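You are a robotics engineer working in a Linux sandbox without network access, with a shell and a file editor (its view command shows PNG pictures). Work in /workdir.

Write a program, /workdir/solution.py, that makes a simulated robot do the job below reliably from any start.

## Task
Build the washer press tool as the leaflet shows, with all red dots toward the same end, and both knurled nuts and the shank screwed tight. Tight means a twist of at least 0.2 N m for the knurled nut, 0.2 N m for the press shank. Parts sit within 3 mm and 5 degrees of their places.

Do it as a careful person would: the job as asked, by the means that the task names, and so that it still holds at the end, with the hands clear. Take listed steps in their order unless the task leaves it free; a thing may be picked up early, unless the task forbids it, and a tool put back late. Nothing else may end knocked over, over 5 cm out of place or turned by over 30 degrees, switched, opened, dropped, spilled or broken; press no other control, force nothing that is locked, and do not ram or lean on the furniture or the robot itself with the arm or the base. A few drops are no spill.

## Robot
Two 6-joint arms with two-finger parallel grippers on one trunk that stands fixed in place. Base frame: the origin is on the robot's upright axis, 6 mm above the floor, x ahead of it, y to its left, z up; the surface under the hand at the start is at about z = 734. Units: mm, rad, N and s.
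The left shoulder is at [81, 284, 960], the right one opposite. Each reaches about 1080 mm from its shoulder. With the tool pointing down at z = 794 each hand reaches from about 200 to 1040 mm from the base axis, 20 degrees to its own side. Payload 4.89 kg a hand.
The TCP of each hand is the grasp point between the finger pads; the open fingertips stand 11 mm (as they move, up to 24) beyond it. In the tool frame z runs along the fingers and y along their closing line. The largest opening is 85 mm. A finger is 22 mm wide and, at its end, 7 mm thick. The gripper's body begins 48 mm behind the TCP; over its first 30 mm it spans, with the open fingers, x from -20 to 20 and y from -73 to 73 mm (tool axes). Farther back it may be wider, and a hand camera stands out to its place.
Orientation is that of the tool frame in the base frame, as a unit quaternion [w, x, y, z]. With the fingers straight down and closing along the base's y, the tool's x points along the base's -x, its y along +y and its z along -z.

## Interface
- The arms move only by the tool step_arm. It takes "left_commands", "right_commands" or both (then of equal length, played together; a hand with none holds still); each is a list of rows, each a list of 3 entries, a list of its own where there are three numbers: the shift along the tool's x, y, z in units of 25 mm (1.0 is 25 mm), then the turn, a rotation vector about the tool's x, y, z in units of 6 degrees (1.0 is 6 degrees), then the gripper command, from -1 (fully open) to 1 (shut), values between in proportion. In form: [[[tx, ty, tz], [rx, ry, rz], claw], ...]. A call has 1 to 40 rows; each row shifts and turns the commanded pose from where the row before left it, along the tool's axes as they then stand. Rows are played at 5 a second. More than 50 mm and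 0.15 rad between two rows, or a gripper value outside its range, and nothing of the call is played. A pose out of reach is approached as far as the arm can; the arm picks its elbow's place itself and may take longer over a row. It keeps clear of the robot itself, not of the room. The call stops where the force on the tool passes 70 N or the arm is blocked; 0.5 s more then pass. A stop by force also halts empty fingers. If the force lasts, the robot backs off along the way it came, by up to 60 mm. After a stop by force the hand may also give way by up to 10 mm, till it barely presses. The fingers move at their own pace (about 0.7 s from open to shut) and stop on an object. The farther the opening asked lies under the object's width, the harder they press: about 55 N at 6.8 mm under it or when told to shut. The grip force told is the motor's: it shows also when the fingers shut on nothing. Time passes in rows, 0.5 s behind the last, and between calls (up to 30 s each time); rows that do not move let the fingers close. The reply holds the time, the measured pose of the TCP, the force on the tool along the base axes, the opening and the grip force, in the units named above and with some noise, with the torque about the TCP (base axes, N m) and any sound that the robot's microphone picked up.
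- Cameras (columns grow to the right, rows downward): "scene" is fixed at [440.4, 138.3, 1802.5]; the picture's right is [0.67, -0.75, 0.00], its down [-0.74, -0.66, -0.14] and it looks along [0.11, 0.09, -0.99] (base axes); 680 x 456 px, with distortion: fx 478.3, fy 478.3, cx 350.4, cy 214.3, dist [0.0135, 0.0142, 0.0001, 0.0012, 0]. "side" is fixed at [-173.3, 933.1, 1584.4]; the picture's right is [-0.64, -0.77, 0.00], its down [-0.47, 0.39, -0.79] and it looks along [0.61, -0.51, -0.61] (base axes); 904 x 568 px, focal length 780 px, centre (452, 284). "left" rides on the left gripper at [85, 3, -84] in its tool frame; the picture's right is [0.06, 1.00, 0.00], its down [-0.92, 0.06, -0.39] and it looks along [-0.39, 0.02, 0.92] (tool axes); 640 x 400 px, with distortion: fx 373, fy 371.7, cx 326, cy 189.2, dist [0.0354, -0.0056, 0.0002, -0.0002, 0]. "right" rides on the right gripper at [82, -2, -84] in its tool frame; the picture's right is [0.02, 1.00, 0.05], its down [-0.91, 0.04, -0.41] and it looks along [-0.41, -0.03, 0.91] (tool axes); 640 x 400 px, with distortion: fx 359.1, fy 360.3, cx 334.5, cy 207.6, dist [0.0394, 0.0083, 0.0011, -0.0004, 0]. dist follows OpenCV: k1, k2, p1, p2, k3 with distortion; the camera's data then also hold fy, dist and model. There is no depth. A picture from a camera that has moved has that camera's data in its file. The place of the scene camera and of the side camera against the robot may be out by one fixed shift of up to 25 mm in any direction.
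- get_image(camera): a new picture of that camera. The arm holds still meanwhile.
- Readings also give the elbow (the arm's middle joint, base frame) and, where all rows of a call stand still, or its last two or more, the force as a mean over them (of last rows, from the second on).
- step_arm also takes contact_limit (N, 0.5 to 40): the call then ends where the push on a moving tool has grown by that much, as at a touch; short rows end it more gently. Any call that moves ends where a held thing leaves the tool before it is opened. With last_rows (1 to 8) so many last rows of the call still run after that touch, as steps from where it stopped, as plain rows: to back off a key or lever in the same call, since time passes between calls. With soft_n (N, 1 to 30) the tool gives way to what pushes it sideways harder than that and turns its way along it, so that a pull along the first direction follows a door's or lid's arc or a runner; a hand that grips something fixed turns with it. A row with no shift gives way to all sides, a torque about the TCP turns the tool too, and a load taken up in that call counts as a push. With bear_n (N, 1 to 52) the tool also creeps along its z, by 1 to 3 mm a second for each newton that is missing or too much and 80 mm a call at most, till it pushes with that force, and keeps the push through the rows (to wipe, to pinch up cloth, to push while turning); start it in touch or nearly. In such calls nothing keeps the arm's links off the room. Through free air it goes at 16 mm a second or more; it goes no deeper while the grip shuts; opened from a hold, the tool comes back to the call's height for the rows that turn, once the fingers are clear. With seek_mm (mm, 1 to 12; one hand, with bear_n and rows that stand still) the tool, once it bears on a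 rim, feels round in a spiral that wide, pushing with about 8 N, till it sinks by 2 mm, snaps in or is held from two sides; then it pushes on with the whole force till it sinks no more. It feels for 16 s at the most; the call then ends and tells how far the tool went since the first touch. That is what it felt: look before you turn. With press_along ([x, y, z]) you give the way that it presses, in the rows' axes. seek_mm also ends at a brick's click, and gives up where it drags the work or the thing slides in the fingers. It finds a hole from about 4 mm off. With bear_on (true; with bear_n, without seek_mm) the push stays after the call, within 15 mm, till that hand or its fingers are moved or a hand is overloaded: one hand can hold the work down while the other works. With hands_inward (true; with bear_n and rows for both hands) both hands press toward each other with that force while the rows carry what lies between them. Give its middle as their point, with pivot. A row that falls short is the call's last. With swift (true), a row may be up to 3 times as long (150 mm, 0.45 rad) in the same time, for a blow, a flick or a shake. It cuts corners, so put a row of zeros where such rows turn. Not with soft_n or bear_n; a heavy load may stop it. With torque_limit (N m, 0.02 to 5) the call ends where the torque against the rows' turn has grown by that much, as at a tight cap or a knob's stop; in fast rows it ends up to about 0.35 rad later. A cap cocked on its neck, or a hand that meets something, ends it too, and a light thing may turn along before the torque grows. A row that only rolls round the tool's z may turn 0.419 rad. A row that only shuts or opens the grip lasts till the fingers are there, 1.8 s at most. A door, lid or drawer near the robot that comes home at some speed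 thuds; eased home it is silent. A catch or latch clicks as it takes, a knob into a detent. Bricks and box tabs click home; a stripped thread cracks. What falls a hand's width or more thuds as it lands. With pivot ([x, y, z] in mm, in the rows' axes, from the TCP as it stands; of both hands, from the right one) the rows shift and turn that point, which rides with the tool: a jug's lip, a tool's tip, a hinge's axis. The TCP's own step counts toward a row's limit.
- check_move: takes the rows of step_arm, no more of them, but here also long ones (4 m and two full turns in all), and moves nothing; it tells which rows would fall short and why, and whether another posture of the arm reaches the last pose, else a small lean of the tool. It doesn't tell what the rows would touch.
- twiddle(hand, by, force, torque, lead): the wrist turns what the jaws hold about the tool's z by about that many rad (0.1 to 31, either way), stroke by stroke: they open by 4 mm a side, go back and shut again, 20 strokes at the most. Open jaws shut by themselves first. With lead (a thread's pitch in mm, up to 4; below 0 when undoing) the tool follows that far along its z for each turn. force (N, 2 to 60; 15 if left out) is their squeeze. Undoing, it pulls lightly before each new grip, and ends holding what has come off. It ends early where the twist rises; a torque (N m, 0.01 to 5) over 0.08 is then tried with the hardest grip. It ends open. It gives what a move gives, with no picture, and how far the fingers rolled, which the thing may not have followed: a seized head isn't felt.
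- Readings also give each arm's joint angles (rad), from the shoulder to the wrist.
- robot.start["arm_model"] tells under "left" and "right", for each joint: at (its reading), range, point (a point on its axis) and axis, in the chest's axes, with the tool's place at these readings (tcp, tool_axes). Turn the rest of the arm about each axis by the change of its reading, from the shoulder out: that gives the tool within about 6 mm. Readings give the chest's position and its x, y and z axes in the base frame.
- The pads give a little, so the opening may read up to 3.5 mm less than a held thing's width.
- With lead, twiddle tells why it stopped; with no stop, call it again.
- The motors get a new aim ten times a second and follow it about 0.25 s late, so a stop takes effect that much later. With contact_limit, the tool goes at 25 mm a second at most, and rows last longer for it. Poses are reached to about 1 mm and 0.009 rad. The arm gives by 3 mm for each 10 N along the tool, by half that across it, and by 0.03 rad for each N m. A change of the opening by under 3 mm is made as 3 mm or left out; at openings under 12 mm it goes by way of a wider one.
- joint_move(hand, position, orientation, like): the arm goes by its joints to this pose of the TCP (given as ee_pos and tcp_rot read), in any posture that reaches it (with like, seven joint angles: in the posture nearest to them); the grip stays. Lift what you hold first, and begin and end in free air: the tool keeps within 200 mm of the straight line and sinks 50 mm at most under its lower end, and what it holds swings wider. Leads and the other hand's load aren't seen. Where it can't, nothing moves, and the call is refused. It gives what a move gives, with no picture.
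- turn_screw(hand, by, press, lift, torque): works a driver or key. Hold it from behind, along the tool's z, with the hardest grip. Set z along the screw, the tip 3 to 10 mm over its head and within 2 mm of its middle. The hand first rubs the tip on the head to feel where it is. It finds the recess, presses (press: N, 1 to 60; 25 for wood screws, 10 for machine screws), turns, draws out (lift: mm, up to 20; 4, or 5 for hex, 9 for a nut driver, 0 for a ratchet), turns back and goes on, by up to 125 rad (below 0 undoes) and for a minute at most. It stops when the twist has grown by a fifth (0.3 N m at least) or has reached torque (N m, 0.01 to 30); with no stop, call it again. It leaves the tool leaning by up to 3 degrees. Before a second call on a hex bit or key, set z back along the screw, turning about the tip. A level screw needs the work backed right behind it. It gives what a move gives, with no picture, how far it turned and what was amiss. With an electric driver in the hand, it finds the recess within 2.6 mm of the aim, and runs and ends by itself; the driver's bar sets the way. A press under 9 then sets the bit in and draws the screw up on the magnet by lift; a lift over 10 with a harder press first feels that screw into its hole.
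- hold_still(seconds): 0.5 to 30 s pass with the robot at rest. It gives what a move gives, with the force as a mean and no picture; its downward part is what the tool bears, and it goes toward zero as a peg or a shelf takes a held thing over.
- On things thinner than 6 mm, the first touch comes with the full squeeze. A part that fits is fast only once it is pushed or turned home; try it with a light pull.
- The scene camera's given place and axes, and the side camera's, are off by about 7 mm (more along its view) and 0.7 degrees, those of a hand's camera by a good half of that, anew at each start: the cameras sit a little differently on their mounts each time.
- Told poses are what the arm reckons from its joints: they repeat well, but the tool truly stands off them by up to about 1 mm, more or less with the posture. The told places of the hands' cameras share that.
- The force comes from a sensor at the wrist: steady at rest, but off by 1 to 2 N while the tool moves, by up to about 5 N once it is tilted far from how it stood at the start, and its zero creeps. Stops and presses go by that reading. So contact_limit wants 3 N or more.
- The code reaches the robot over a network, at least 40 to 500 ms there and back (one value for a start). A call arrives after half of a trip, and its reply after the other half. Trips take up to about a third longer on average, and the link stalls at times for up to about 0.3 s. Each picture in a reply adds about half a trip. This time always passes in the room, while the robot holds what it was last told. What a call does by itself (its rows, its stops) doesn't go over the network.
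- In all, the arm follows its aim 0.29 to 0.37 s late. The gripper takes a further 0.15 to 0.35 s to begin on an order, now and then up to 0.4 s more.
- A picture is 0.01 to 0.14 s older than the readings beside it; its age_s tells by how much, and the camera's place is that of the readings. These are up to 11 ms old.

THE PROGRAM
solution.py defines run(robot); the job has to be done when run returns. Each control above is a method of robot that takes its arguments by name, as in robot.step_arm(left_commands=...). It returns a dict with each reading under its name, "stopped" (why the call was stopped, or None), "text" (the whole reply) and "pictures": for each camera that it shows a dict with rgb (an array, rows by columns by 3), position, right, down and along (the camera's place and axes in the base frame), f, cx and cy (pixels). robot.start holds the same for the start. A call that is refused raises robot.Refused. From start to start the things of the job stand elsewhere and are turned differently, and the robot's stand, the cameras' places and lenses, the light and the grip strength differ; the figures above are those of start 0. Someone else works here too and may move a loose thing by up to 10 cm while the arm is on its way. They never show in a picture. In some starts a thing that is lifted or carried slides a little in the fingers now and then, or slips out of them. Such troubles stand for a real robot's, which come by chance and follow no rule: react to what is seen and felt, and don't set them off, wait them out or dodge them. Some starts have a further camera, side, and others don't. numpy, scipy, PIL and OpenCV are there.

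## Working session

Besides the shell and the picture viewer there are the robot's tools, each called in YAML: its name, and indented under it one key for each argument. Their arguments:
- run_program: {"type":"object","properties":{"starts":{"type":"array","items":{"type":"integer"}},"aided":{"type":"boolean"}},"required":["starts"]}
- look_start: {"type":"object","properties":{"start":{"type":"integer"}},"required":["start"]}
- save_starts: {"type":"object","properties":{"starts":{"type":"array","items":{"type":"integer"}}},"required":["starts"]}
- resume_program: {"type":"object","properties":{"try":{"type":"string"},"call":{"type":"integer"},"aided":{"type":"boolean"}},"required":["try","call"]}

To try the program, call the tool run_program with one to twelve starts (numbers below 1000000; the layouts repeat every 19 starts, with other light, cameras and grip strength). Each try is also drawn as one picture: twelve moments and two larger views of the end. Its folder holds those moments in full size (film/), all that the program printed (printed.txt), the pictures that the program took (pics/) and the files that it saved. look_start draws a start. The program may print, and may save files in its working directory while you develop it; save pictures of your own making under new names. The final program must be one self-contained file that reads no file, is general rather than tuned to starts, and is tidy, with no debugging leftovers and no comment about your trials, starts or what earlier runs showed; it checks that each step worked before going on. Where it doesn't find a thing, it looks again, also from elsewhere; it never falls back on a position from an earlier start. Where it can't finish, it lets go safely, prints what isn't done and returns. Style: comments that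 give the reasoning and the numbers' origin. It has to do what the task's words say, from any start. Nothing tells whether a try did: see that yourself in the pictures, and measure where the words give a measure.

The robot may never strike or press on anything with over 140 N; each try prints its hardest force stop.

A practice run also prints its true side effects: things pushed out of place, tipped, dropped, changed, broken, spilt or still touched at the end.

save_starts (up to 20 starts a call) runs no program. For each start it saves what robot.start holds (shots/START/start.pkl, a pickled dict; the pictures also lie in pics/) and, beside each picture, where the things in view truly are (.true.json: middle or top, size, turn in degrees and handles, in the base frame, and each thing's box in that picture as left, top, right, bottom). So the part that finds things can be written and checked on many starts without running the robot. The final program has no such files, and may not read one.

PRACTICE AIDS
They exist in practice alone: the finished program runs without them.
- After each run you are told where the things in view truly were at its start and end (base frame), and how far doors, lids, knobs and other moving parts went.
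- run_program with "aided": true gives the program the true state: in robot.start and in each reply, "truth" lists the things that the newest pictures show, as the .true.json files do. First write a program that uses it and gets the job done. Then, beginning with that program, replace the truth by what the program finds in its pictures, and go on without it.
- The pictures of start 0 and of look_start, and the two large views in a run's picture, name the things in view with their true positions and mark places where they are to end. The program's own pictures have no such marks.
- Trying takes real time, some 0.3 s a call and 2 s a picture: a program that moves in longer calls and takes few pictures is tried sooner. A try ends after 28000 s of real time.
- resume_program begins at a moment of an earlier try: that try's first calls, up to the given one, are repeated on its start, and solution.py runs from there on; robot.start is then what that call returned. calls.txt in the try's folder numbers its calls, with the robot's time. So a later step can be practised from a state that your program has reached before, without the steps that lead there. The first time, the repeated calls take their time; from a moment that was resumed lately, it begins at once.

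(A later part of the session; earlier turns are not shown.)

View /workdir/runs/030_start97/film.png

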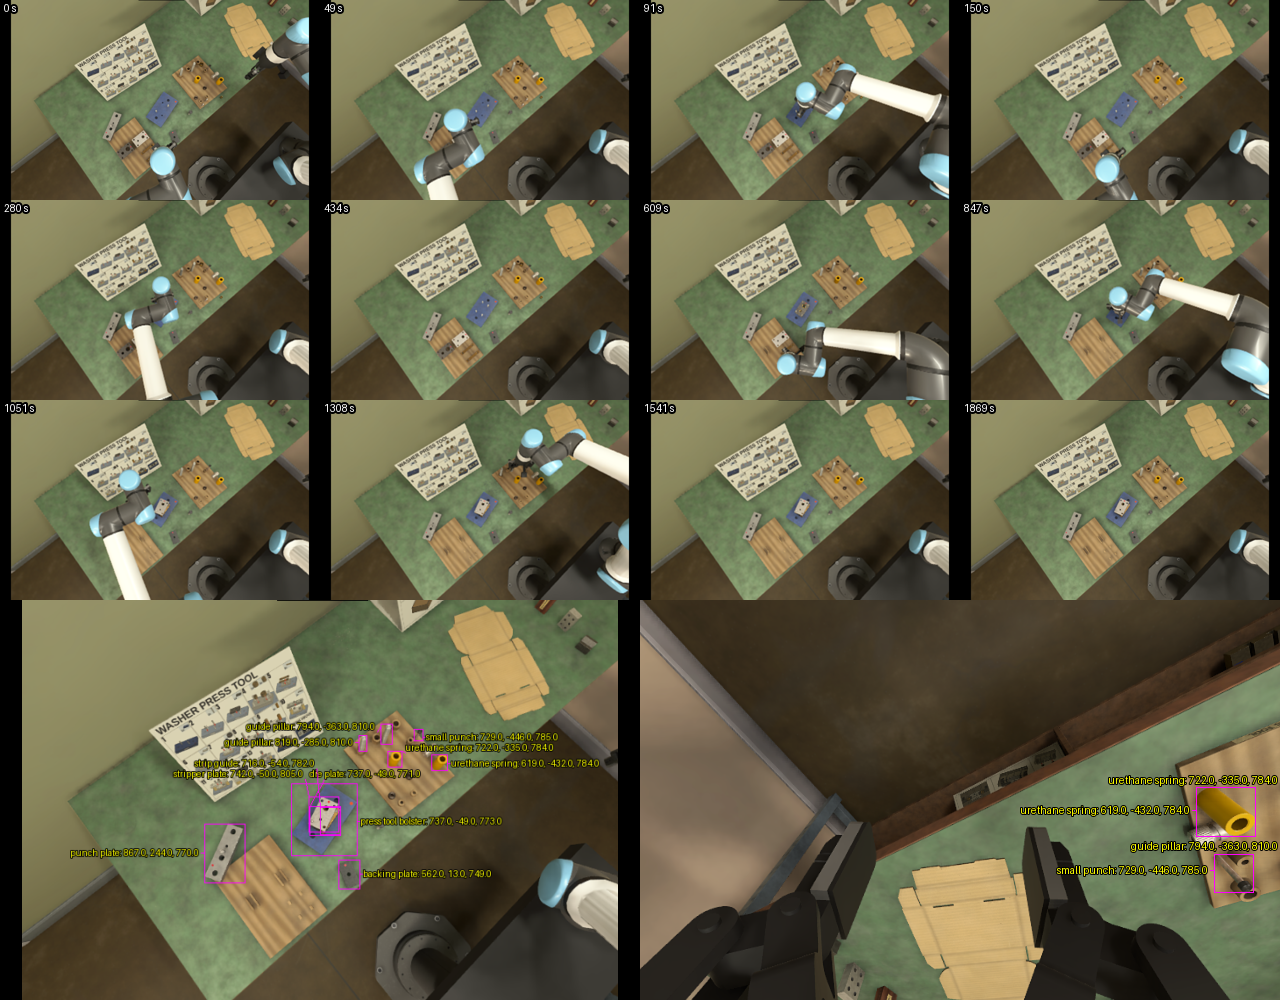

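```bash
cd /workdir && cat src/40_find.py src/45_world.py
```

```text
# ---------------------------------------------------------------------------
# Searching the pictures for parts
# ---------------------------------------------------------------------------

class Sheet:
    """The edge directions of one picture, laid flat on the bench.

    There a point at any height is found by a mere stretch from the spot under the camera,
    which makes it cheap to try a part in very many poses.
    """

    CELL = 1.25  # mm; about a pixel from the height of the survey

    def __init__(self, view, level):
        self.eye, self.height = view.eye, view.eye[2] - level
        grid = level_grid(self.eye - self.height, self.eye + self.height, self.CELL, level)
        colour, seen = view.laid_on(grid)
        weight = np.float32(seen * np.maximum(1 - (norm((grid - self.eye)[..., :2], axis=2) / self.height) ** 2, 0))
        dx, dy = (cv2.Scharr(colour * np.float32([1, 1.5, 1.2]), -1, *d, scale=1 / 32) for d in ((1, 0), (0, 1)))
        xx, yy, xy = (np.einsum("ijk,ijk->ij", a, b) for a, b in ((dx, dx), (dy, dy), (dx, dy)))
        # Directions at twice their angle, so that light-to-dark and dark-to-light are the same.
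        gain = weight / (xx + yy + FAINT_EDGE ** 2)
        self.field = cv2.merge([(yy - xx) * gain, -2 * xy * gain, weight])

    def stretch(self, points):
        return self.height / np.maximum(self.eye[2] - points[..., 2:], 1) / self.CELL

    def cells(self, points):
        return np.float32((points[..., :2] - self.eye[:2]) * self.stretch(points) + self.height / self.CELL)

    def erase(self, thing):
        points, ways = thing.contour(self.eye)
        strokes = self.cells(points[:, None] + ways[:, None] * [[-0.6], [0.6]] * thing.shape.spacing)
        cv2.polylines(self.field, np.int32(strokes.round()), False, (0, 0, 0), 4)

    def busy(self):
        """Where edges run several ways, as at a corner or a rim but not in the wood's grain, and the weights."""
        ways, weight = self.field[..., :2], cv2.blur(self.field[..., 2], (17, 17))
        busy = cv2.blur(norm(ways, axis=2), (17, 17)) - norm(cv2.blur(ways, (17, 17)), axis=2)
        grain = np.median(busy[weight > 0.2] / weight[weight > 0.2])
        return cv2.merge([busy - grain * weight, weight])

    def agreement(self, cells, points, ways):
        """For rows of contour cells, how much of each follows edges, and how much of it is in sight."""
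        sight = points - self.eye
        x, y = np.moveaxis(np.float32(unit(ways[..., :2] - sight[..., :2] * ways[..., 2:] / sight[..., 2:])), -1, 0)
        cos, sin, weight = np.moveaxis(sample(self.field, cells), -1, 0)
        return np.array([(cos * (x * x - y * y) + sin * (2 * x * y)).sum(1), weight.sum(1)])


def nearest_sheets(sheets, spot):
    patch = level_grid(spot - 15, spot + 16, 10, spot[2])
    return sorted(sheets, key=lambda s: -sample(s.field, s.cells(patch))[..., 2].sum())[:4]


def best_shift(thing, spots, sheets):
    """The best of these shifts of a thing, with its score."""
    total = np.array([[0], [5]])  # the start keeps a few lucky points from winning
    for sheet in sheets:
        points, ways = thing.contour(sheet.eye - spots.mean(0))
        some = np.linspace(0, len(points) - 1, 40).astype(int)
        points, ways = points[some] + spots.mean(0), ways[some]
        shifts = np.float32(spots - spots.mean(0))[:, None, :2]
        total = total + sheet.agreement(sheet.cells(points) + shifts * np.float32(sheet.stretch(points)), points, ways)
    scores = total[0] / total[1]
    return scores.max(), thing.at(shifted(thing.T, spots[scores.argmax()]))


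def best_turn(thing, dot, sheets):
    """The best turn of a plate about its red dot, with its score."""
    own = apply(thing.T, thing.shape.dot[:3])
    points, ways = (a[::3] for a in thing.contour(own + 5000 * Z))
    turns = Rotation.from_rotvec(np.outer(np.arange(0, -2 * np.pi, -2 / thing.shape.size[0]), Z)).as_matrix()
    points, ways = dot + (points - own) @ turns, ways @ turns
    total = np.array([[0], [5]]) + sum(s.agreement(s.cells(points), points, ways) for s in sheets)
    scores = total[0] / total[1]
    return scores.max(), thing.at(pose(dot, turns[scores.argmax()].T) @ shifted(thing.T, -own))


def red_dots(views, level):
    """The points where rays through red specks of several pictures meet."""
    eyes, rays = [], []
    for view in views:
        colour = view.colour
        speck = cv2.morphologyEx(colour[..., 1], cv2.MORPH_TOPHAT, np.ones((31, 31))) > 0.3
        _, _, stats, centres = cv2.connectedComponentsWithStats(np.uint8(speck & is_red(colour)))
        for uv, (_, _, width, height, area) in zip(centres[1:], stats[1:]):
            if area >= max(8, 0.35 * max(width, height) ** 2):
                eyes.append(view.eye)
                rays.append(view.rays(uv)[0])
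    eyes, rays, dots = np.reshape(eyes, (-1, 3)), np.reshape(rays, (-1, 3)), []
    while len(rays) > 1 and len(dots) < 12:
        heights = level + np.arange(5, 60, 1.5)
        tries = (eyes + rays * ((heights[:, None] - eyes[:, 2]) / rays[:, 2])[..., None]).reshape(-1, 1, 3)
        votes = np.maximum(1 - (norm(np.cross(tries - eyes, rays), axis=2) / 2) ** 2, 0)
        met = votes[votes.sum(1).argmax()] > 0
        if met.sum() < 2:
            break
        across = np.eye(3) - rays[met, :, None] * rays[met, None]
        dots.append(np.linalg.lstsq(across.sum(0), np.einsum("nij,nj->i", across, eyes[met]), rcond=None)[0])
        rest = (norm(np.cross(dots[-1] - eyes, rays), axis=1) > 6) & ~met
        eyes, rays = eyes[rest], rays[rest]
    return dots


def overlap(a, b):
    """Whether two things would fill the same room. A pin may stand in a socket that is wide enough."""
    for pin, socket in ((a, b), (b, a)):
        if "socket" in socket.kind and pin.shape.round and norm(pin.T[:3, 3] - socket.T[:3, 3]) < 2.5:
            if pin.shape.rods[0, 4] < socket.shape.circles[0, 3] and pin.shape.size[2] > 2 * socket.shape.size[2]:
                return False
    if norm(a.centre - b.centre) > a.shape.radius + b.shape.radius:
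        return False
    return any(p.distance(np.vstack([q.centre, q.outline])).min() < -2.5 for p, q in ((a, b), (b, a)))


def alike(a, b):
    return a.kind == b.kind and norm(a.centre - b.centre) < 6 and a.axis @ b.axis > 0.7


def evidence(thing, views, others):
    """By how much a thing matches better than the best chance outline on the bench, which gets about 0.33.

    A round part that is tipped has more ways to match by chance, and its flanks fit any straight edge.
    """
    quality = match(thing, views, others)
    if thing.shape.round and thing.axis[2] < 0.999:
        return min(quality, match(thing, views, others, ends=True)) - 0.42
    return quality - 0.33


# A thing that is there matches by 0.5 to 0.85, but steel on wood by as little as 0.43 in a blurred picture.
POOR_MATCH = 0.35
SURE, LIKELY = 0.15, 0.06  # evidence


class Finder:
    """The things known on the bench, and the search for those still missing."""

    def __init__(self, bench, bolster, leaflet):
        self.bench, self.bolster, self.level = bench, bolster, bench.T[2, 3]
        self.scale = bolster.shape.size[0] / KIT["bolster"][1].size[0]
        self.shapes = {kind: shape.scaled(self.scale) for kind, (_, shape) in KIT.items()}
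        self.things = [bolster] + [leaflet] * (leaflet is not None)
        self.doubts = []  # spots where the last wide search left edges unexplained
        self.ghosts = []  # likely things that turned out not to be there
        self.rails = []  # the middle of each pair of rails that a plate was found on

    def of_kind(self, kind):
        return [t for t in self.things if t.kind == kind]

    def besides(self, thing):
        return [t for t in self.things if t is not thing]

    def missing(self, kinds):
        return [kind for kind in kinds if len(self.of_kind(kind)) < KIT[kind][0]]

    def find(self, kinds, views, low, high, close=False):
        """Add the missing things of these kinds that the views show between two corners.

        Plates go first and parts that may lie any way round last: each find leaves less to search.
        What is only likely waits till the end, in case something better turns up.
        """
        sheets, erased, likely = [Sheet(view, self.level) for view in views], [], []
        dots = red_dots(views, self.level)
        # A plate may lean on a board's edge: 12 mm under half of its width make about 0.45 rad.
        for tilts in ([(0, 0, 0)], list(product(np.linspace(-0.45, 0.45, 7), np.linspace(-0.3, 0.3, 7), [0]))):
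            dots = [d for d in dots if all(t.distance(d) > 2 for t in self.things)]
            plates = [Thing(kind, self.shapes[kind], pose(axes=rot(tilt)))
                      for kind in self.missing(kinds) if self.shapes[kind].dot is not None for tilt in tilts]
            trials = [best_turn(t, dot, nearest_sheets(sheets, dot)) for t in plates for dot in dots]
            self.accept(self.refined(trials, views, LOOSE, close), views, SURE)
        rounds = [kind for kind in kinds if self.shapes[kind].round]
        parts = [kind for kind in rounds if "socket" not in kind]
        plates = [kind for kind in kinds if kind not in rounds]
        for group, tips in ((rounds, [0]), (["strip guide"], [0]), (["shank"], [70, 90, 110]), (parts, [90, 180]),
                            (parts, [30, 60, 120, 150]), (plates, [0, 90, 180, 270])):
            known = 0
            while known < len(self.things) and set(self.missing(group)) & set(kinds):
                known, trials = len(self.things), []
                for thing, sheet in product([t for t in self.things if t not in erased], sheets):
                    sheet.erase(thing)
                erased, maps = list(self.things), [sheet.busy() for sheet in sheets]
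                for kind, tip in product(self.missing(group), tips):
                    things = self.rests(kind, np.radians(tip))
                    for tile in self.tiles(sheets, maps, low, high, 2 * things[0].centre[2]) if things else ():
                        near = nearest_sheets(sheets, tile.mean(0) + things[0].centre[2] * Z)
                        trials += [best_shift(thing, tile, near) for thing in things]
                likely += self.accept(self.refined(trials, views, LOOSE if any(tips) else RESTING, close), views, SURE)
        self.accept([t for t in likely if t.shape.round and not any(alike(t, g) for g in self.ghosts)], views, LIKELY)
        if not close:
            self.note_doubts(sheets, low, high)

    def note_doubts(self, sheets, low, high):
        maps = [sheet.busy() for sheet in sheets]
        spots, busy = map(np.concatenate, zip(*self.busy_spots(sheets, maps, low, high, 20)))
        busy *= np.all([t.distance(spots + 10 * Z) > 9 for t in self.things if t.kind in KIT], axis=0)
        self.doubts = []
        while self.missing(PARTS) and busy.any() and len(self.doubts) < 6:
            self.doubts.append(spots[busy.argmax()])
            busy[norm(spots - self.doubts[-1], axis=1) < 50] = 0

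    def busy_spots(self, sheets, maps, low, high, height):
        """For each level top, the spots with unexplained edges at their foot or this high above, and how many."""
        for support in [self.bench] + [t for t in self.things if not t.shape.round and t.axis[2] > 0.999]:
            spots = level_grid(low, high, 4.5, support.T[2, 3] + support.shape.boxes[0, 3])
            totals = [sum(sample(m, s.cells(spots + z * Z)) for s, m in zip(sheets, maps)) for z in (8, height)]
            busy = np.maximum(*(t[..., 0] / (t[..., 1] + 0.3) for t in totals))
            keep = (support.distance(spots) < 8) & (busy > 0.1)  # a spring, the plainest part, gives 0.14
            spots, busy, keep = spots[keep], busy[keep], keep[keep]
            for other in self.things:
                if other.kind == "leaflet":
                    keep &= ~other.shape.hides(local(other.T, 9999 * Z), local(other.T, spots), 0)
                elif other is not support and "socket" not in other.kind:
                    keep &= other.distance(spots + 5 * Z) > (-4.5 if other.kind == "board" else 0)
            yield spots[keep], busy[keep]

    def tiles(self, sheets, maps, low, high, height):
        """The busy spots in patches so small that a camera sees a part alike on all spots of one."""
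        fine = level_grid((-1.5, -1.5), (2, 2), 1.5, 0).reshape(-1, 1, 3)
        for spots, _ in self.busy_spots(sheets, maps, low, high, height):
            patch = (spots // 45) @ (1, 1000, 0)
            yield from ((spots[patch == n] + fine).reshape(-1, 3) for n in np.unique(patch))

    def rests(self, kind, tip):
        """All ways to set a part down at the origin, a long one by its end, when tipped by this angle."""
        shape, things = self.shapes[kind], []
        if tip > 2 and shape.reversible:
            return things
        upright = shape.round and abs(np.sin(tip)) < 0.01
        spins = [0] if upright else np.arange(0, (2 - (kind == "strip guide")) * np.pi, 6 / shape.size.max())
        end = np.zeros(3) if shape.round else shape.circles[0, :3]
        anchor = shape.middle if shape.size.max() < 1.9 * shape.size.min() else end
        for spin, rail in product(spins, [0] if shape.round else [0, RAIL * self.scale]):
            axes = rot(spin * Z) @ rot(tip * (Y if shape.round else X))
            place = (rail - (shape.edges[0] @ axes[2]).min()) * Z - axes @ anchor * (1, 1, 0)
            things.append(Thing(kind, shape, pose(place, axes)))
        return things

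    def refined(self, trials, views, sigma, close):
        """The best of these scored trials, fitted to the pictures."""
        fitted = []
        for score, thing in sorted(trials, key=lambda t: -t[0]):
            same = [t for t in fitted if t.kind == thing.kind]
            if score > 0.15 and len(same) < 12 and sum(alike(t, thing) for t in same) < 2:
                fitted.append(fit(thing, best_views(views, thing.centre), self.things, CLOSE[not close:], sigma))
        return [t for t in fitted if not self.is_rail(t)]

    def accept(self, things, views, least):
        """Take those with this much evidence, best first: a look-alike matches less well. Returns the likely rest."""
        while True:
            things = [t for t in things if self.missing([t.kind])
                      and not any(overlap(t, known) for known in self.things if known.kind in KIT)]
            rated = [(evidence(t, best_views(views, t.centre), self.things), t) for t in things]
            things = [t for rating, t in rated if rating > 0]
            rating, best = max(rated, key=lambda r: r[0], default=(0, None))
            if rating < least:
                return things
            note("found", best.kind, best.centre, best.axis, rating) if len(views) < 20 or rating < .2 else 0
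            self.things.append(best)
            if not best.shape.round and abs(best.T[2, 3] - self.level - self.scale * (BOARD + RAIL)) < 2:
                self.rails.append(best.T[:3, 3])

    def is_rail(self, thing):
        """A rail, 10 mm beside its pair's middle, has the very outline of a thin pin that lies on the board."""
        return (thing.kind in ("dowel", "small punch") and abs(thing.axis[2]) < 0.5
                and any(thing.distance(middle) < 16 for middle in self.rails))


Pull = namedtuple("Pull", "stud way end blockers")


class World(Finder):
    """What is known of the bench and of everything on it, as the work goes on."""

    def __init__(self, bench, bolster, leaflet):
        super().__init__(bench, bolster, leaflet)
        self.built = {}  # seat: the thing that sits there
        self.lost = []  # where something went missing or was felt, and has not been looked for yet
        self.spots = self.room = None  # spots of bare mat, and how far the mat is bare around each

    def start_over(self, views):
        """Forget all that is loose, and find it in pictures of the whole bench."""
        eyes = np.array([view.eye for view in views])
        low, high = eyes.min(0) - 100, eyes.max(0) + (250, 100, 0)
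        self.things = [self.bolster, *self.built.values(), *self.of_kind("leaflet"),
                       *find_boards(views, self.bench, low, high, BOARD * self.scale)]
        self.ghosts.clear()
        self.find(list(KIT), views, low, high)
        grid = level_grid(low, high, 5.0, self.level)
        bare = cv2.medianBlur(np.uint8(census(views, grid, is_mat) > 0.5), 3)
        room = 5 * cv2.distanceTransform(np.pad(bare, 1), cv2.DIST_L2, 5)[1:-1, 1:-1]
        self.spots, self.room = grid[room > 15], room[room > 15]

    def loose(self, kind=None):
        return [t for t in self.things if t.kind in ([kind] if kind else PARTS) and t not in self.built.values()]

    def on_bolster(self, thing):
        return self.bolster.distance(np.r_[thing.centre[:2], self.level + 10]) < 0

    def home(self, seat):
        return self.bolster.T @ pose(self.scale * np.array([seat.x, seat.y, seat.z]))

    def top_near(self, points, distance):
        """The height of the tallest thing, the leaflet apart, within this distance of any of the points."""
        outlines = np.vstack([t.outline for t in self.things if t.kind != "leaflet"])
        near = np.any([norm((outlines - point)[:, :2], axis=1) < distance for point in points], axis=0)
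        return outlines[near, 2].max(initial=self.level)

    @staticmethod
    def measure(guesses, views, others, sigma=LOOSE):
        """The best fit from any of these guesses, and its match. The first wins unless another is clearly better.

        A tilt that moves no edge by 1.8 mm is within the cameras' error, and is taken for none.
        """
        found = []
        for guess in guesses:
            seen = fit(guess, views, others, CLOSE, sigma)
            tilt = swing(seen.axis, np.copysign(1, seen.axis[2]) * Z)
            if norm(tilt) * seen.shape.radius < 1.8:
                seen = fit(seen.at(turned(seen.T, tilt, seen.centre)), views, others, CLOSE[1:], UPRIGHT)
            found.append((seen, match(seen, views, others)))
        best = max(found, key=lambda f: f[1])
        note("measure", guess.kind, found[0][0].centre - guesses[0].centre, np.array([f[1] for f in found[:9]]))
        return best if best[1] > found[0][1] + 0.04 else found[0]

    def update(self, thing, views):
        """Measure a loose thing again, also which way up it is. Returns whether it is still there.

        A pin's flanks fit anywhere along its length, so the ends of a lying one are sought from several starts.
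        From afar, a nut or ring that stands on its rim looks much like one that lies flat.
        """
        shape = thing.shape
        poses = [thing.T] + [thing.T @ shape.flip] * (shape.round and not shape.reversible)
        if shape.round and shape.squat:
            foot = (*thing.centre[:2], thing.outline[:, 2].min())
            poses += [shifted(t.T, foot) for tip in (0, np.pi, np.pi / 2) for t in self.rests(thing.kind, tip)]
        elif shape.round and abs(thing.axis[2]) < 0.8:
            poses += [shifted(T, slide * thing.axis) for T in poses for slide in (4, -4, 8, -8, 12, -12)]
        seen, quality = self.measure([thing.at(T) for T in poses], views, self.besides(thing))
        if quality < POOR_MATCH or evidence(seen, views, self.besides(thing)) < -0.05:
            self.forget(thing, ghost=True)
            return False
        thing.T = seen.T
        if abs(seen.axis[2]) < 0.8:  # the height errs by a mm or two, which may be half of a lying pin's radius
            sunk = -min(t.distance(seen.outline).min() for t in [self.bench, *self.of_kind("board")])
            thing.T = shifted(thing.T, np.clip(sunk, 0, 3) * Z)
        if shape.reversible and seen.axis[2] < 0:
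            thing.T = thing.T @ shape.flip
        return True

    def forget(self, thing, ghost=False):
        self.things.remove(thing)
        self.ghosts += [thing, thing.at(thing.T @ thing.shape.flip)] * ghost
        self.lost.append(thing.centre)

    def move_bolster(self, T):
        change = T @ inv(self.bolster.T)
        for thing in [self.bolster, *self.built.values()]:
            thing.T = change @ thing.T

    def track_bolster(self, views, guess=None):
        """Follow the bolster, which slides easily, with all that is on it. Returns whether the views show it."""
        before = self.bolster.T
        self.move_bolster(before if guess is None else guess)
        others = self.besides(self.bolster)
        best, T = 0.41, before
        for reaches in (CLOSE, (20, 14, 10) + CLOSE):
            seen = fit(self.bolster, views, others, reaches, UPRIGHT)
            quality = match(seen, views, others)
            note("bolster", (seen.T - before)[:3, 3], np.degrees(rotvec(seen.T @ inv(before))[2]), quality) if reaches == CLOSE or quality > best + 0.04 else 0
            # Where few edges show, a fit can slide along the line of sight, and then leaves the bench.
            if quality > best + 0.04 and abs(seen.T[2, 3] - self.level) < 4:
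                best, T = quality, seen.T
        self.move_bolster(T)
        return T is not before

    def moved_bolster(self, views):
        """The bolster's likeliest pose after a move of up to 12 cm and any turn."""
        sheets = [Sheet(view, self.level) for view in views]
        spots = level_grid((-120, -120), (121, 121), 2.5, 0).reshape(-1, 3)
        turns = [self.bolster.at(self.bolster.T @ pose(axes=rot(a * Z))) for a in np.arange(-1.6, 1.6, 0.03)]
        return right_way_round(max((best_shift(t, spots, sheets) for t in turns), key=lambda f: f[0])[1], views).T

    def pulls(self):
        """The ways to drag the bolster by a stud, roughly toward the robot, and the parts in each way."""
        size, height = self.bolster.shape.size, self.shapes["dowel"].size[2]
        near = [(t, t.outline) for t in self.besides(self.bolster) if t not in self.built.values()]
        for (x, y), angle in product(self.scale * np.array(STUDS), np.arange(-1.2, 1.3, 0.2)):
            stud = Thing("dowel", self.shapes["dowel"], self.bolster.T @ pose((x, y, size[2] - height)))
            T, step = self.bolster.T, rot(angle * Z) @ (-5, 0, 0)
            for n in range(1, 30):
                # Pulled off its middle it trails round; its friction acts about 90 mm from the middle.
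                lever = T[:3, :3] @ (x, y, 0)
                T = shifted(turned(T, np.cross(lever, step) / (lever @ lever + 90 ** 2), T[:3, 3] + lever), step)
                met = [t for t, outline in near if self.bolster.at(T).distance(outline).min() < 4]
                if any(t.kind not in PARTS for t in met):
                    break
                yield Pull(stud, n * step, T, met)

    def roomy_spots(self, thing, arms):
        """Three spots of bare mat that both arms reach, with room for a thing and the fingers round it."""
        room = np.min([self.room] + [t.distance(self.spots + 5 * Z) for t in self.things], axis=0)
        reach = np.max([norm((self.spots - arm.base)[:, :2], axis=1) for arm in arms], axis=0)
        score = (np.minimum(room, thing.shape.radius + 50) - 0.4 * np.maximum(reach - 820, 0)
                 - 0.02 * norm(self.spots - thing.centre, axis=1) - 1000 * (room < thing.shape.radius + 5))
        for _ in range(3):
            spot = self.spots[score.argmax()]
            score[norm(self.spots - spot, axis=1) < 40] -= 50
            yield spot

    def rests_aside(self, thing, arms):
        """Lists of poses in which a thing can be let go on free bench, the most useful list first.

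        Best is upright; a ring or nut also falls upright from a tilt. What can't be turned that far in one go
        is left a quarter turn from upright and pointing another way. At worst it is only brought into the open.
        A leaning finger may reach lower than the thing, which must then drop by a small gap.
        """
        shape, axes, tilt = thing.shape, thing.T[:3, :3], np.arccos(np.clip(thing.axis[2], -1, 1))
        hinges = [unit(np.cross(thing.axis, Z))] if abs(thing.axis[2]) < 0.99 else around(thing)

        def tilted(angle):
            return [rot((tilt - angle) * hinge) @ axes for hinge in hinges]

        ways = [([np.eye(3)], 0)]  # the thing's axes, and the gap under it
        if shape.squat and tilt > 0.6:
            ways += [(tilted(0.45), 0), (tilted(0.45), 5)] if shape.round else [([np.eye(3)], 6), ([np.eye(3)], 14)]
        if tilt > 1:
            quarters = tilted(np.pi / 2) if shape.round else [rot(s * np.pi / 2 * Y) for s in (1, -1)]
            ways += [(quarters, gap) for gap in (0, 6, 14)[:1 + 2 * shape.round]]
        spots, spins = list(self.roomy_spots(thing, arms)), np.radians(np.arange(0, 360, 15))
        for choices, gap in ways + [([axes], 0), ([axes], 6)]:
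            posed = [thing.at(pose(axes=rot(spin * Z) @ a)) for a in choices for spin in spins]
            posed = [t for t in posed if t.axis[:2] @ thing.axis[:2] < 0.2]
            feet = [(*t.centre[:2], t.outline[:, 2].min() - gap) for t in posed]
            yield [shifted(t.T, spot - foot) for spot in spots for t, foot in zip(posed, feet)]
```

```bash
cd /workdir && cat src/20_parts.py; sed -n '/^class Run/,$p' dev/util.py
```

```text
# ---------------------------------------------------------------------------
# The kit, in its nominal sizes as measured in close-up pictures. All of it scales
# by one factor, which the bolster gives. A part's origin is the middle of its
# underside as it is built in, and its x points to the end with the red dot.
# ---------------------------------------------------------------------------

def plate(length, width, height, holes, dot=None, studs=()):
    return Shape([(0, 0, 0, height, length, width)], [(x, y, height, top, d) for x, y, top, d in studs],
                 [(x, y, height, d) for x, y, d in holes], dot and (*dot[:2], height, dot[2]))


def spindle(*sections, bore=None, blind=False):
    """A round part from (length, diameter) sections, the lowest first."""
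    tops = np.cumsum([length for length, _ in sections])
    mouths = [] if bore is None else [0] if blind else [0, tops[-1]]
    return Shape([], [(0, 0, top - length, top, d) for top, (length, d) in zip(tops, sections)],
                 [(0, 0, z, bore) for z in mouths])


STUDS, DOWELS, PILLARS = [(33, -20), (-33, 20)], [(33, 20), (-33, -20)], [(64, 0), (-64, 0)]
CORNERS = [(x, y, 8.5) for x, y in STUDS + DOWELS]
KIT = {  # kind: (how many, shape)
    "bolster": (1, plate(190, 110, 22, [(*p, 8.2) for p in DOWELS] + [(*p, 16.3) for p in PILLARS],
                         (82, -42, 10), [(*p, 60, 8) for p in STUDS])),
    "die plate": (1, plate(88, 54, 14, CORNERS + [(18, 0, 24.4), (-18, 0, 14.4)], (38, 0, 6))),
    "stripper plate": (1, plate(88, 54, 10, CORNERS + [(18, 0, 16.6), (-18, 0, 8.6)], (38, 0, 6))),
    "punch plate": (1, plate(164, 50, 18, [(*p, 16.3) for p in PILLARS] + [(18, 0, 16.2), (-18, 0, 8.2)],
                             (46, -16, 6), [(0, 0, 42, 10)])),
    "backing plate": (1, plate(72, 40, 16, [(0, 0, 10.8)], (28, 0, 6))),
    "strip guide": (2, plate(88, 14, 8, [(33, 0, 8.8), (-33, 0, 8.8)])),
    "dowel": (2, spindle((46, 8))),
    "pillar": (2, spindle((110, 16))),
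    "small ring": (1, spindle((14, 14), bore=8.4)),
    "large ring": (1, spindle((14, 24), bore=16.5)),
    "spring": (2, spindle((60, 30), bore=17)),
    "small punch": (1, spindle((55, 8), (7, 13))),
    "large punch": (1, spindle((55, 16), (7, 21))),
    "nut": (2, spindle((3.5, 19), (10, 22), bore=8.8)),
    "shank": (1, spindle((22, 25), (6, 20), (16, 25), bore=10.4, blind=True)),
    # Wooden sockets on the board of pins: not parts, but in the fingers' way and much like parts.
    "dowel socket": (2, spindle((14, 20), bore=9.2)),
    "pillar socket": (2, spindle((24.5, 28), bore=17.3)),
    "small socket": (1, spindle((21.6, 20), bore=9.2)),
    "large socket": (1, spindle((21.6, 28), bore=17.3)),
}
PARTS = [kind for kind in KIT if kind != "bolster" and "socket" not in kind]
BOARD, RAIL = 12, 8  # thickness of the two boards, and of the rails that the thin plates lie on


class Run:
    """offline access to a try: r=Run('009_start2'); r.view(n), r.things(n), r.held(n)"""
    def __init__(s,name,state='end'):
        s.d=glob.glob(f'/workdir/runs/{name}')[0]; s.job=pickle.load(open(f'{s.d}/state_{state}.pkl','rb'))[0]; s.W=s.job.world; s.W.__dict__.setdefault('ghosts',[])
        s.log={v[0]:v for v in pickle.load(open(s.d+'/views.pkl','rb'))}; s.off=0
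        have=sorted(glob.glob(s.d+'/pics/*t.png'),key=lambda f:int(os.path.basename(f).split('_')[0])); s.file=dict(zip(sorted(s.log)[::-1],have[::-1]))
    def view(s,n):
        _,side,T,w,*_=s.log[n]; f=s.file[n][:-4]; p=json.load(open(f+'.json')); p['rgb']=cv2.imread(f+'.png')[...,::-1]
        return View(p,s.job.arms[side=='right'].camera,[Thing('hand',hand_shape(round(w)),T)])
    def things(s,n): return [Thing(k,s.W.shapes[k],T) for k,T in s.log[n][5]]
    def held(s,n): h=s.log[n][4]; return h and Thing(h[0],s.W.shapes[h[0]],h[1])
    def show(s,ns,sc=1,cols=3,dots=True):
        ims=[]
        for n in ns:
            n=min(s.log,key=lambda m:abs(m-n)); im=overlay(s.view(n),([s.held(n)] if s.held(n) else [])+s.things(n),sc,dots=dots)[::-1,::-1].copy(); cv2.putText(im,str(n),(5,20),0,.6,(0,0,255),2); ims.append(im)
        sheet(ims,min(cols,len(ims)))
    def zoom(s,ns,point,half=45,sc=4,cols=4,dots=False):
        ims=[]
        for n in ns:
            n=min(s.log,key=lambda m:abs(m-n)); v=s.view(n); u=v.project(np.array([point],float))[0][:2]
            im=cv2.getRectSubPix(np.ascontiguousarray(v.rgb[...,::-1]) if hasattr(v,'rgb') else cv2.imread(s.file[n]),(2*half,2*half),tuple(map(float,u)))
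            im=cv2.resize(im,None,fx=sc,fy=sc,interpolation=cv2.INTER_CUBIC)[::-1,::-1].copy(); cv2.putText(im,str(n),(5,20),0,.6,(0,0,255),2); ims.append(im)
        sheet(ims,min(cols,len(ims)))
    def survey(s):
        n=int([l for l in open(s.d+'/log.txt') if 'saved s' in l][0].split()[0])
        return [s.view(k) for k in [k for k in sorted(s.log) if k<=n][-24:]]
```

```bash
cd /workdir && cat dev/drops.py | head -30; python3 dev/drops.py 2>&1 | cut -c1-260 | tail -50; grep -n -A12 "^595 " runs/030_start109/log.txt | cut -c1-200 | head -40
```

```text
import glob,re
for d in sorted(glob.glob('/workdir/runs/0*')):
    try: L=open(d+'/log.txt').read().split('\n')
    except: continue
    for i,l in enumerate(L):
        if 'MISHAP' in l and ('left the tool' in l or 'slipped out' in l or 'did not come along' in l):
            tk=[x for x in L[:i] if ' take ' in x][-1:] or ['']; gr=[x for x in L[:i] if ' gripped ' in x][-1:] or ['0 0']
            kind=re.search(r'take (.*?) (left|right)',tk[0]); kind=kind[1] if kind else '?'
            nx=[]
            for x in L[i+1:]:
                if 'found '+kind in x or 'searched near' in x: nx.append(re.sub(r'\.\d+| +(?= )','',x.split(' ',2)[2]).replace('found '+kind,'F').replace('searched near','S'))
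                if 'searched near' in x or 'saved' in x: break
            print(d[-11:],kind,'dt',int(l.split()[1])-int(gr[0].split()[1]),'thud' if 'thud' in l else '',re.findall(r'row \d+|along|slipped',l),'lean',tk[0].split()[-1] if tk[0] else '',*nx)
013_start12 nut dt 259  ['row 3'] lean 0.0 F [716 182 794] [-0. 0. 1.] 0 S [717 178 876] missing []
013_start12 nut dt 2  ['along'] lean 0.0 F [715 182 795] [-0. -0. 1.] 0 S [716 181 824] missing []
013_start12 nut dt 2  ['along'] lean 0.0 F [714 183 794] [-0. -0. 1.] 0 S [715 182 824] missing []
013_start12 nut dt 2  ['along'] lean 0.0 F [713 183 794 ] [0. 0. 1.] 0 S [713 183 823] missing []
013_start12 nut dt 2  ['along'] lean 0.0 F [712 183 795 ] [ 0 -0. 1. ] 0 S [713 183 824] missing []
013_start12 nut dt 2  ['along'] lean 0.0 F [710 184 795] [ 0 -0. 1. ] 0 S [712 183 824] missing []
013_start12 nut dt 2  ['along'] lean 0.0 F [709 184 795] [-0. -0 1. ] 0 S [710 183 824] missing []
013_start12 nut dt 2  ['along'] lean 0.0 F [708 185 794] [-0. 0. 1.] 0 S [709 185 824] missing []
013_start12 nut dt 2  ['along'] lean 0.0 F [707 185 794] [-0. 0. 1.] 0 S [709 185 824] missing []
013_start12 nut dt 2  ['along'] lean 0.0 F [706 186 794] [-0. 0. 1.] 0 S [707 185 823] missing []
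013_start12 nut dt 2  ['along'] lean 0.0
/013_start5 large ring dt 3  ['along'] lean 0.0 F [ 604 -294 760] [ 0. -0. 1.] 0 S [ 604 -293 790] missing []
/013_start5 stripper plate dt 3  ['along'] lean 0.0 F [768 226 766 ] [ 0. -0. 1.] 0 S [768 226 795] missing []
/013_start5 nut dt 6  ['row 6'] lean 7.5 F [ 756 -318 760 ] [0. 0. 1.] 0 S [ 718 -243 887] missing []
/013_start5 small punch dt 6  ['row 10'] lean 0.0 F [ 703 -247 783] [-0. -0. 1.] 0 S [ 713 -198 912] missing []
015_start27 dowel dt 5  ['row 8'] lean 7.5 F [806 -81 749] [ 0 0 -0] 0 S [825 -51 916 ] missing []
015_start27 die plate dt 4  ['row 7'] lean 0.0 S [849 263 848 ] missing ['die plate']
015_start27 small punch dt 4  ['row 5'] lean 0.0 F [851 70 855 ] [0 0 0] 0 S [829 55 901] missing []
015_start27 small punch dt 3  ['row 3'] lean 30.0
015_start29 large ring dt 4  ['row 4'] lean 0.0 F [ 777 -224 756] [-0 -1. -0. ] 0 S [ 773 -210 885] missing []
015_start29 spring dt 5  ['row 8'] lean 0.0 F [ 675 -301 784] [-0. 0. 1.] 0 S [ 684 -235 900] missing []
015_start29 large punch dt 5  ['row 8'] lean 0.0 F [ 609 -466 784] [0. 0. 1.] 0 S [ 631 -390 911] missing []
015_start32 die plate dt 4  ['row 7'] lean 0.0 F [774 253 772] [0. 0. 1.] 0 S [776 162 817] missing []
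015_start32 stripper plate dt 5  ['row 5'] lean 0.0 F [771 213 747] [ 0. -0 0] 0 S [770 116 818] missing []
015_start32 nut dt 5  ['row 7'] lean 0.0 S [720 15 875] missing ['nut']
015_start32 nut dt 7  ['row 16'] lean 7.5 F [656 105 742] [-0. 0. 1.] 0 S [655 117 766] missing ['nut']
015_start34 nut dt 8  ['row 19'] lean 15.0 F [ 816 -272 741] [-0. -0. 1.] 0 S [ 643 -180 880] missing []
021_start58 large punch dt 2  ['along'] lean 15.0 F [ 977 -126 775] [-0. -0. 1.] 0 S [ 977 -126 797 ] missing []
021_start58 large punch dt 392  ['row 20'] lean 15.0 S [782 -50 927] missing ['large punch']
021_start71 large punch dt 5  ['row 6'] lean 7.5 F [856 95 739] [-0 0 0] 0 S [852 85 910] missing []
021_start73 stripper plate dt 5  ['row 9'] lean 0.0 F [843 36 796] [-0 -0 0] 0 S [846 25 822] missing []
023_start83 spring dt 2  ['along'] lean 0.0 F [877 145 774] [-0. 0. 1.] 0 S [874 129 803] missing []
023_start85 strip guide dt 2  ['along'] lean 0.0 F [617 97 771] [ 0. -0. 1.] 0 S [617 97 801 ] missing []
023_start86 large ring dt 4  ['row 7'] lean 0.0 F [ 776 -153 751] [-0. 0. 1.] 0 S [ 740 -120 886] missing []
023_start86 nut dt 4  ['row 5'] lean 0.0 F [ 739 -211 751 ] [ 0. -0. 1.] 0 S [ 696 -204 887. ] missing []
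023_start89 spring dt 5  ['row 5'] lean 7.5 F [ 783 -226 774] [-0. 0. 1.] 0 S [ 785 -188 891] missing []
023_start93 nut dt 7  ['row 16'] lean 30.0 S [667 -94 806] missing ['nut']
30_start109 small ring dt 6  ['row 10'] lean 0.0 F [ 646 -133 751] [-0. 0. 1.] 0 S [659 -99 883] missing []
30_start109 large punch dt 2  ['along'] lean 7.5 F [897 70 762 ] [-0. -0. 1.] 0 S [897 69 792] missing []
030_start97 dowel dt 4  ['row 5'] lean 0.0 F [ 592 -286 776] [0. 0. 1.] 0 S [ 590 -285 880] missing []
030_start97 strip guide dt 4  ['row 4'] lean 0.0 F [569 180 764] [-0. 0. 1.] 0 S [589 156 828] missing []
030_start97 stripper plate dt 8  ['row 17'] lean 0.0 S [736 -51 827] missing ['stripper plate']
030_start99 die plate dt 4  ['row 4'] lean 0.0 F [711 315 757] [-0. 0. 1.] 0 S [711 315 845] missing []
254:595 1578   # step_arm {'contact_limit': 25} | stopped in row 6 (left hand): the held thing left the tool; the commanded pose is now the measured one
255:595 1578 MISHAP the large punch did not come along
256-608 1601 bolster [0.07 0.28 0.12] 0.03 0.79
257-608 1601 measure shank [ 0.2  -0.35 -1.05] [0.58 0.47 0.58 0.58 0.3  0.31 0.18 0.26 0.41]
258-608 1601 found large punch [897.68  70.56 762.8 ] [-0. -0.  1.] 0.32
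259-608 1601 searched near [897.36  69.75 792.08] missing []
260-612 1610 measure large punch [0.   0.07 0.11] [0.65 0.28]
261-612 1610 take large punch left cost 1.35 at [897.68  70.63 762.91] tilt 0.0 lean 7.5
262-615 1614 last look [-0.23  0.17  0.17] 0.59
263-617 1620 gripped -0.17 [-0.1 -0.1  0.3]
264-618 1620 load [ 7.42 -0.03 78.67] [-0.22 -0.2   0.03] 0.53
265-621 1628 load now [-0.11  0.11  0.25] -0.25 0.63
266-621 1628 bolster [-0.16 -0.37 -0.18] -0.06 0.7
267-622 1630 above [ 0.11  0.29 60.38] entry 56.75 [-0.5 -0.1 -0.9]
```

```bash
cd /workdir && cat src/60_plan.py; ls runs/030_start97/pics | wc -l; ls runs/030_start97/pics | head -4
```

```text
# ---------------------------------------------------------------------------
# Choosing grasps
# ---------------------------------------------------------------------------

class Terrain:
    """The height of everything over the bench, mm by mm. What is above it can come and go straight up."""

    MARGINS = (1, 2, 4, 8)

    def __init__(self, things, level):
        self.low, self.level = np.array([100, -1000]), level
        height = np.full((1200, 2000), level, np.float32)
        for thing in things:
            outline = thing.outline
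            grid = level_grid(np.floor(outline.min(0)) - 5, outline.max(0) + 5, 1, level).reshape(-1, 3)
            share = thing.shape.entry(local(thing.T, grid.mean(0) + 1e6 * Z), local(thing.T, grid), 0)
            np.maximum.at(height, self.cells(grid), level + 1e6 * (1 - share))
        self.height = height
        self.widened = [cv2.dilate(height, cv2.getStructuringElement(cv2.MORPH_ELLIPSE, (2 * m + 1,) * 2))
                        for m in self.MARGINS]

    def cells(self, points):
        return tuple(np.clip(np.round(points[..., :2] - self.low).astype(int), 0, (1199, 1999)).T)

    def tightness(self, points):
        """A cost for the least sideways room around these points; infinite where they would touch."""
        cells = self.cells(points)
        for height, cost in zip(self.widened[::-1], (0, 0.3, 1.2, 3)):
            if (points[:, 2] - height[cells]).min() > 1:
                return cost
        return np.inf


# Where the pads take a round part: the middle of that stretch above its underside, and half its length.
# Pins are taken high, so that the fingers stay above the studs; rings must enter their holes halfway.
HANDLES = {"dowel": (36, 10), "pillar": (97, 13), "small ring": (11, 3), "large ring": (11, 3), "spring": (49, 11),
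           "small punch": (58.5, 6), "large punch": (58.5, 6), "nut": (8.5, 5.5), "shank": (30, 14)}

Grasp = namedtuple("Grasp", "cost width tools")  # tools: poses that differ only by the part's own symmetry
Plan = namedtuple("Plan", "cost arm tool width goal")


def pinch(point, closing, up, width, lean, below, aside):
    """The tool pose whose pads cover a point, leaning about the closing line, with their lowest corner below it."""
    ahead = np.cross(closing, -up)
    axes = rot(lean * closing) @ np.c_[ahead, closing, -up]
    side, slope = (1 if axes[:, 0] @ up <= 0 else -1), max(np.tan(abs(lean)), 1e-6)
    middle = (min(below / slope, 22 / np.cos(lean) - below * slope) - below * slope) / 2
    corner = point - below * up + (side * middle + aside) * ahead
    return pose(corner - axes @ (11 * side, 0, tip_reach(width)), axes)


def grasps(thing, scale):
    """All grasps worth trying, the plainest first."""
    shape, axes = thing.shape, thing.T[:3, :3].T
    z = thing.axis
    handles = []  # cost, point, width, how far the pads may reach below the point, closing lines, up
    if not shape.round:
        half, v = shape.halves[0], np.abs(axes[:, 2]).argmax()
        up = np.sign(axes[v, 2]) * np.eye(3)[v]
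        point = shape.mids[0] + up * max(0, half[v] - 15)
        handles += [(4 * (k == 0), point, 2 * half[k], min(half[v] - 1.7, 6), [s * axes[k]], up @ axes)
                    for k, s in product(range(3), (1, -1)) if k != v and 2 * half[k] < 77]
        handles += [(5, (a, b, top - 10), d, 8, around(thing), z) for a, b, _, top, d in shape.rods if z[2] > 0.5]
    elif z[2] > 0.99:
        height, below = scale * np.array(HANDLES[thing.kind])
        handles.append((0, height * Z, shape.size[0], below, around(thing), z))
    else:
        length = shape.size[2]
        width = shape.rods[0, 4] if "punch" in thing.kind else shape.size[0]
        if z[2] < -0.99:
            handles.append((0, min(length / 2, 18) * Z, width, min(length / 2 - 1.7, 8), around(thing), -z))
        else:
            deepest = min(10, width / 2 - 1.2)
            handles += [(cost, share * length * Z, width, deepest, [s * unit(np.cross(z, Z))], Z)
                        for (cost, share), s in product([(0, 0.5), (1, 0.7), (1, 0.3)], (1, -1))]
            if abs(z[2]) < 0.2 and 30 < length < 77:
                handles += [(2, length / 2 * Z, length, deepest, [s * z], unit(Z - z * z[2])) for s in (1, -1)]
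    found, asides = [], [0, 3, -3, 6, -6] + [10, -10, 14, -14] * (not shape.round)
    for cost, point, width, deepest, lines, up in handles:
        for lean, depth, aside in product(np.radians(np.arange(-60, 61, 7.5)), (1, 0.6, 0.35), asides):
            # Off their middle the pads must still cover a pin, which they don't when they lean far.
            covered = aside == 0 or abs(np.tan(lean)) < depth * deepest / 16 and (abs(aside) < 7 or len(lines) == 1)
            if covered and (depth > 0.5 or depth * deepest > 2.5):
                tool = partial(pinch, apply(thing.T, point), up=up, width=width, lean=lean,
                               below=depth * deepest, aside=aside)
                found.append(Grasp(cost + 3 * abs(lean) + 4 * lean ** 2 + 4 * (1 - depth) + abs(aside) / 3, width,
                                   partial(map, tool, lines)))
    return sorted(found, key=lambda grasp: grasp.cost)


def opening_for(width):
    """3 mm of play on each side; under 12 mm the jaws would first open wider by themselves."""
    return max(width + 6, 13)


class Planner:
    """Chooses the arm and the hand's pose: within reach, clear of all else, and as upright as can be."""

    def __init__(self, arms, terrain, scale, tried):
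        self.arms, self.terrain, self.scale, self.tried = arms, terrain, scale, tried

    def easiest(self, arm, tools, points, rise, bound=np.inf):
        """Cost and index of the best tool pose under a bound; the hand must also reach this rise above it."""
        costs = []
        for n, T in enumerate(tools):
            if T[2, 2] < -0.48 and (strain := max(arm.strain(T), arm.strain(shifted(T, rise * Z)))) < 0.93:
                repeats = sum(norm((T - old)[:3, 3]) < 20 and norm((T - old)[:3, :3]) < 0.5 for old in self.tried)
                costs.append((strain + 0.15 * abs(arm.wrist(T)[2]) + 8 * (1 + T[2, 2]) + 1.5 * repeats, n))
        best = np.inf, None
        for cost, n in sorted(costs):
            if cost < bound and (cost := cost + self.terrain.tightness(arm.body(tools[n], points))) < bound:
                best, bound = (cost, n), cost
        return best

    def transfer(self, thing, goals, rise, square=False):
        """The cheapest way to take the thing to one of the goal poses, coming down on it from this rise.

        With square, the tool's z must run along the part's own axis, as for screwing it on.
        """
        goals = np.array(goals)
        if thing.shape.reversible and thing.axis[2] < 0.8:
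            goals = np.vstack([goals, goals @ thing.shape.flip])
        best = Plan(np.inf, None, None, None, None)
        for grasp, arm in product(grasps(thing, self.scale), self.arms):
            if grasp.cost >= best.cost:
                break
            tools, points = list(grasp.tools()), hand_points(round(grasp.width), round(opening_for(grasp.width) + 1))
            hold = inv(tools[0]) @ thing.T
            if square and (norm(hold[:2, 3]) > 0.1 or hold[2, 2] > -0.9999):
                continue
            if thing.distance(apply(tools[0], points[points[:, 2] < -47])).min() < 2:
                continue
            taking, n = self.easiest(arm, tools, points, 35, best.cost - grasp.cost)
            if n is not None:
                ends = goals @ inv(thing.T) @ tools[n]
                level = np.abs(ends[:, 2, 1]) < abs(tools[n][2, 1]) + 0.1  # no finger much lower than the other
                leaving, m = self.easiest(arm, ends[level], points, rise, best.cost - grasp.cost - taking)
                if m is not None:
                    best = Plan(grasp.cost + taking + leaving, arm, tools[n], grasp.width, goals[level][m])
        return best if best.arm else None

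    def leave(self, arm, goals):
        """The best of these poses for the thing that the arm holds."""
        points = hand_points(round(arm.width), round(opening_for(arm.width) + 1))
        n = self.easiest(arm, np.array(goals) @ inv(arm.load.T), points, 30)[1]
        return None if n is None else goals[n]

    def touch(self, point, opening, rise):
        """An arm and a pose with its fingertips on a point: upright if possible, and with the nearer hand."""
        for lean, arm in product((0, 0.15, 0.3), sorted(self.arms, key=lambda arm: norm(arm.T[:3, 3] - point))):
            tools = [pinch(point, rot(yaw * Z) @ Y, Z, opening, s * lean, 0.1, 0)
                     for yaw, s in product(np.radians(np.arange(0, 360, 10)), (1, -1))]
            n = self.easiest(arm, [shifted(T, 2 * Z) for T in tools], hand_points(opening, opening), rise)[1]
            if n is not None:
                return arm, tools[n]
        return None, None

    def brace(self, arm, spots, busy, work):
        """A route that takes shut fingertips to 8 mm above one of the spots, while the busy hand rolls at its work.

        The hand leans toward its own side and comes in along its own axis. Spots with a long lever go first.
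        """
        points, swept, links = hand_points(0, 0), Thing("hand", SWEPT, work), busy.skeleton(work)

        def clear(T):
            body = arm.body(T, points[::3])
            return (swept.distance(body).min() > 12 and arm.strain(T) < 0.85 and self.terrain.tightness(body) < 1
                    and norm(arm.skeleton(T)[:, None] - links, axis=2).min() > 200
                    and arm.skeleton(T)[:, 2].min() > self.terrain.level + 115)  # the links sink as the hand pushes

        tips, rolls = points[points[:, 2] > 20], sorted(np.arange(-2.5, 2.6, 0.5), key=abs)
        spots = sorted(spots, key=lambda spot: -norm(spot - work[:3, 3]))
        for turns in ((0.6, 0.3, 0.9, 0, 1.2), (-0.3, -0.6)):
            for spot, lean, turn, roll in product(spots, (0.75, 0.6, 0.9, 1.05), turns, rolls):
                away = rot(-arm.sign * turn * Z) @ unit((arm.base - spot) * (1, 1, 0))
                axes = tool_axes(heading(-away) + roll, lean * np.cross(Z, away))
                heights = tips @ axes[2]
                tool = pose(spot + 8 * Z - axes @ tips[heights < heights.min() + 1].mean(0), axes)
                route = [arm.parking, tool @ pose(-200 * Z), tool]
                if clear(tool) and all(map(clear, arm.path(route, 25))):
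                    return route
        return None

628
000_left.json
000_left.png
000_right.json
000_right.png
```

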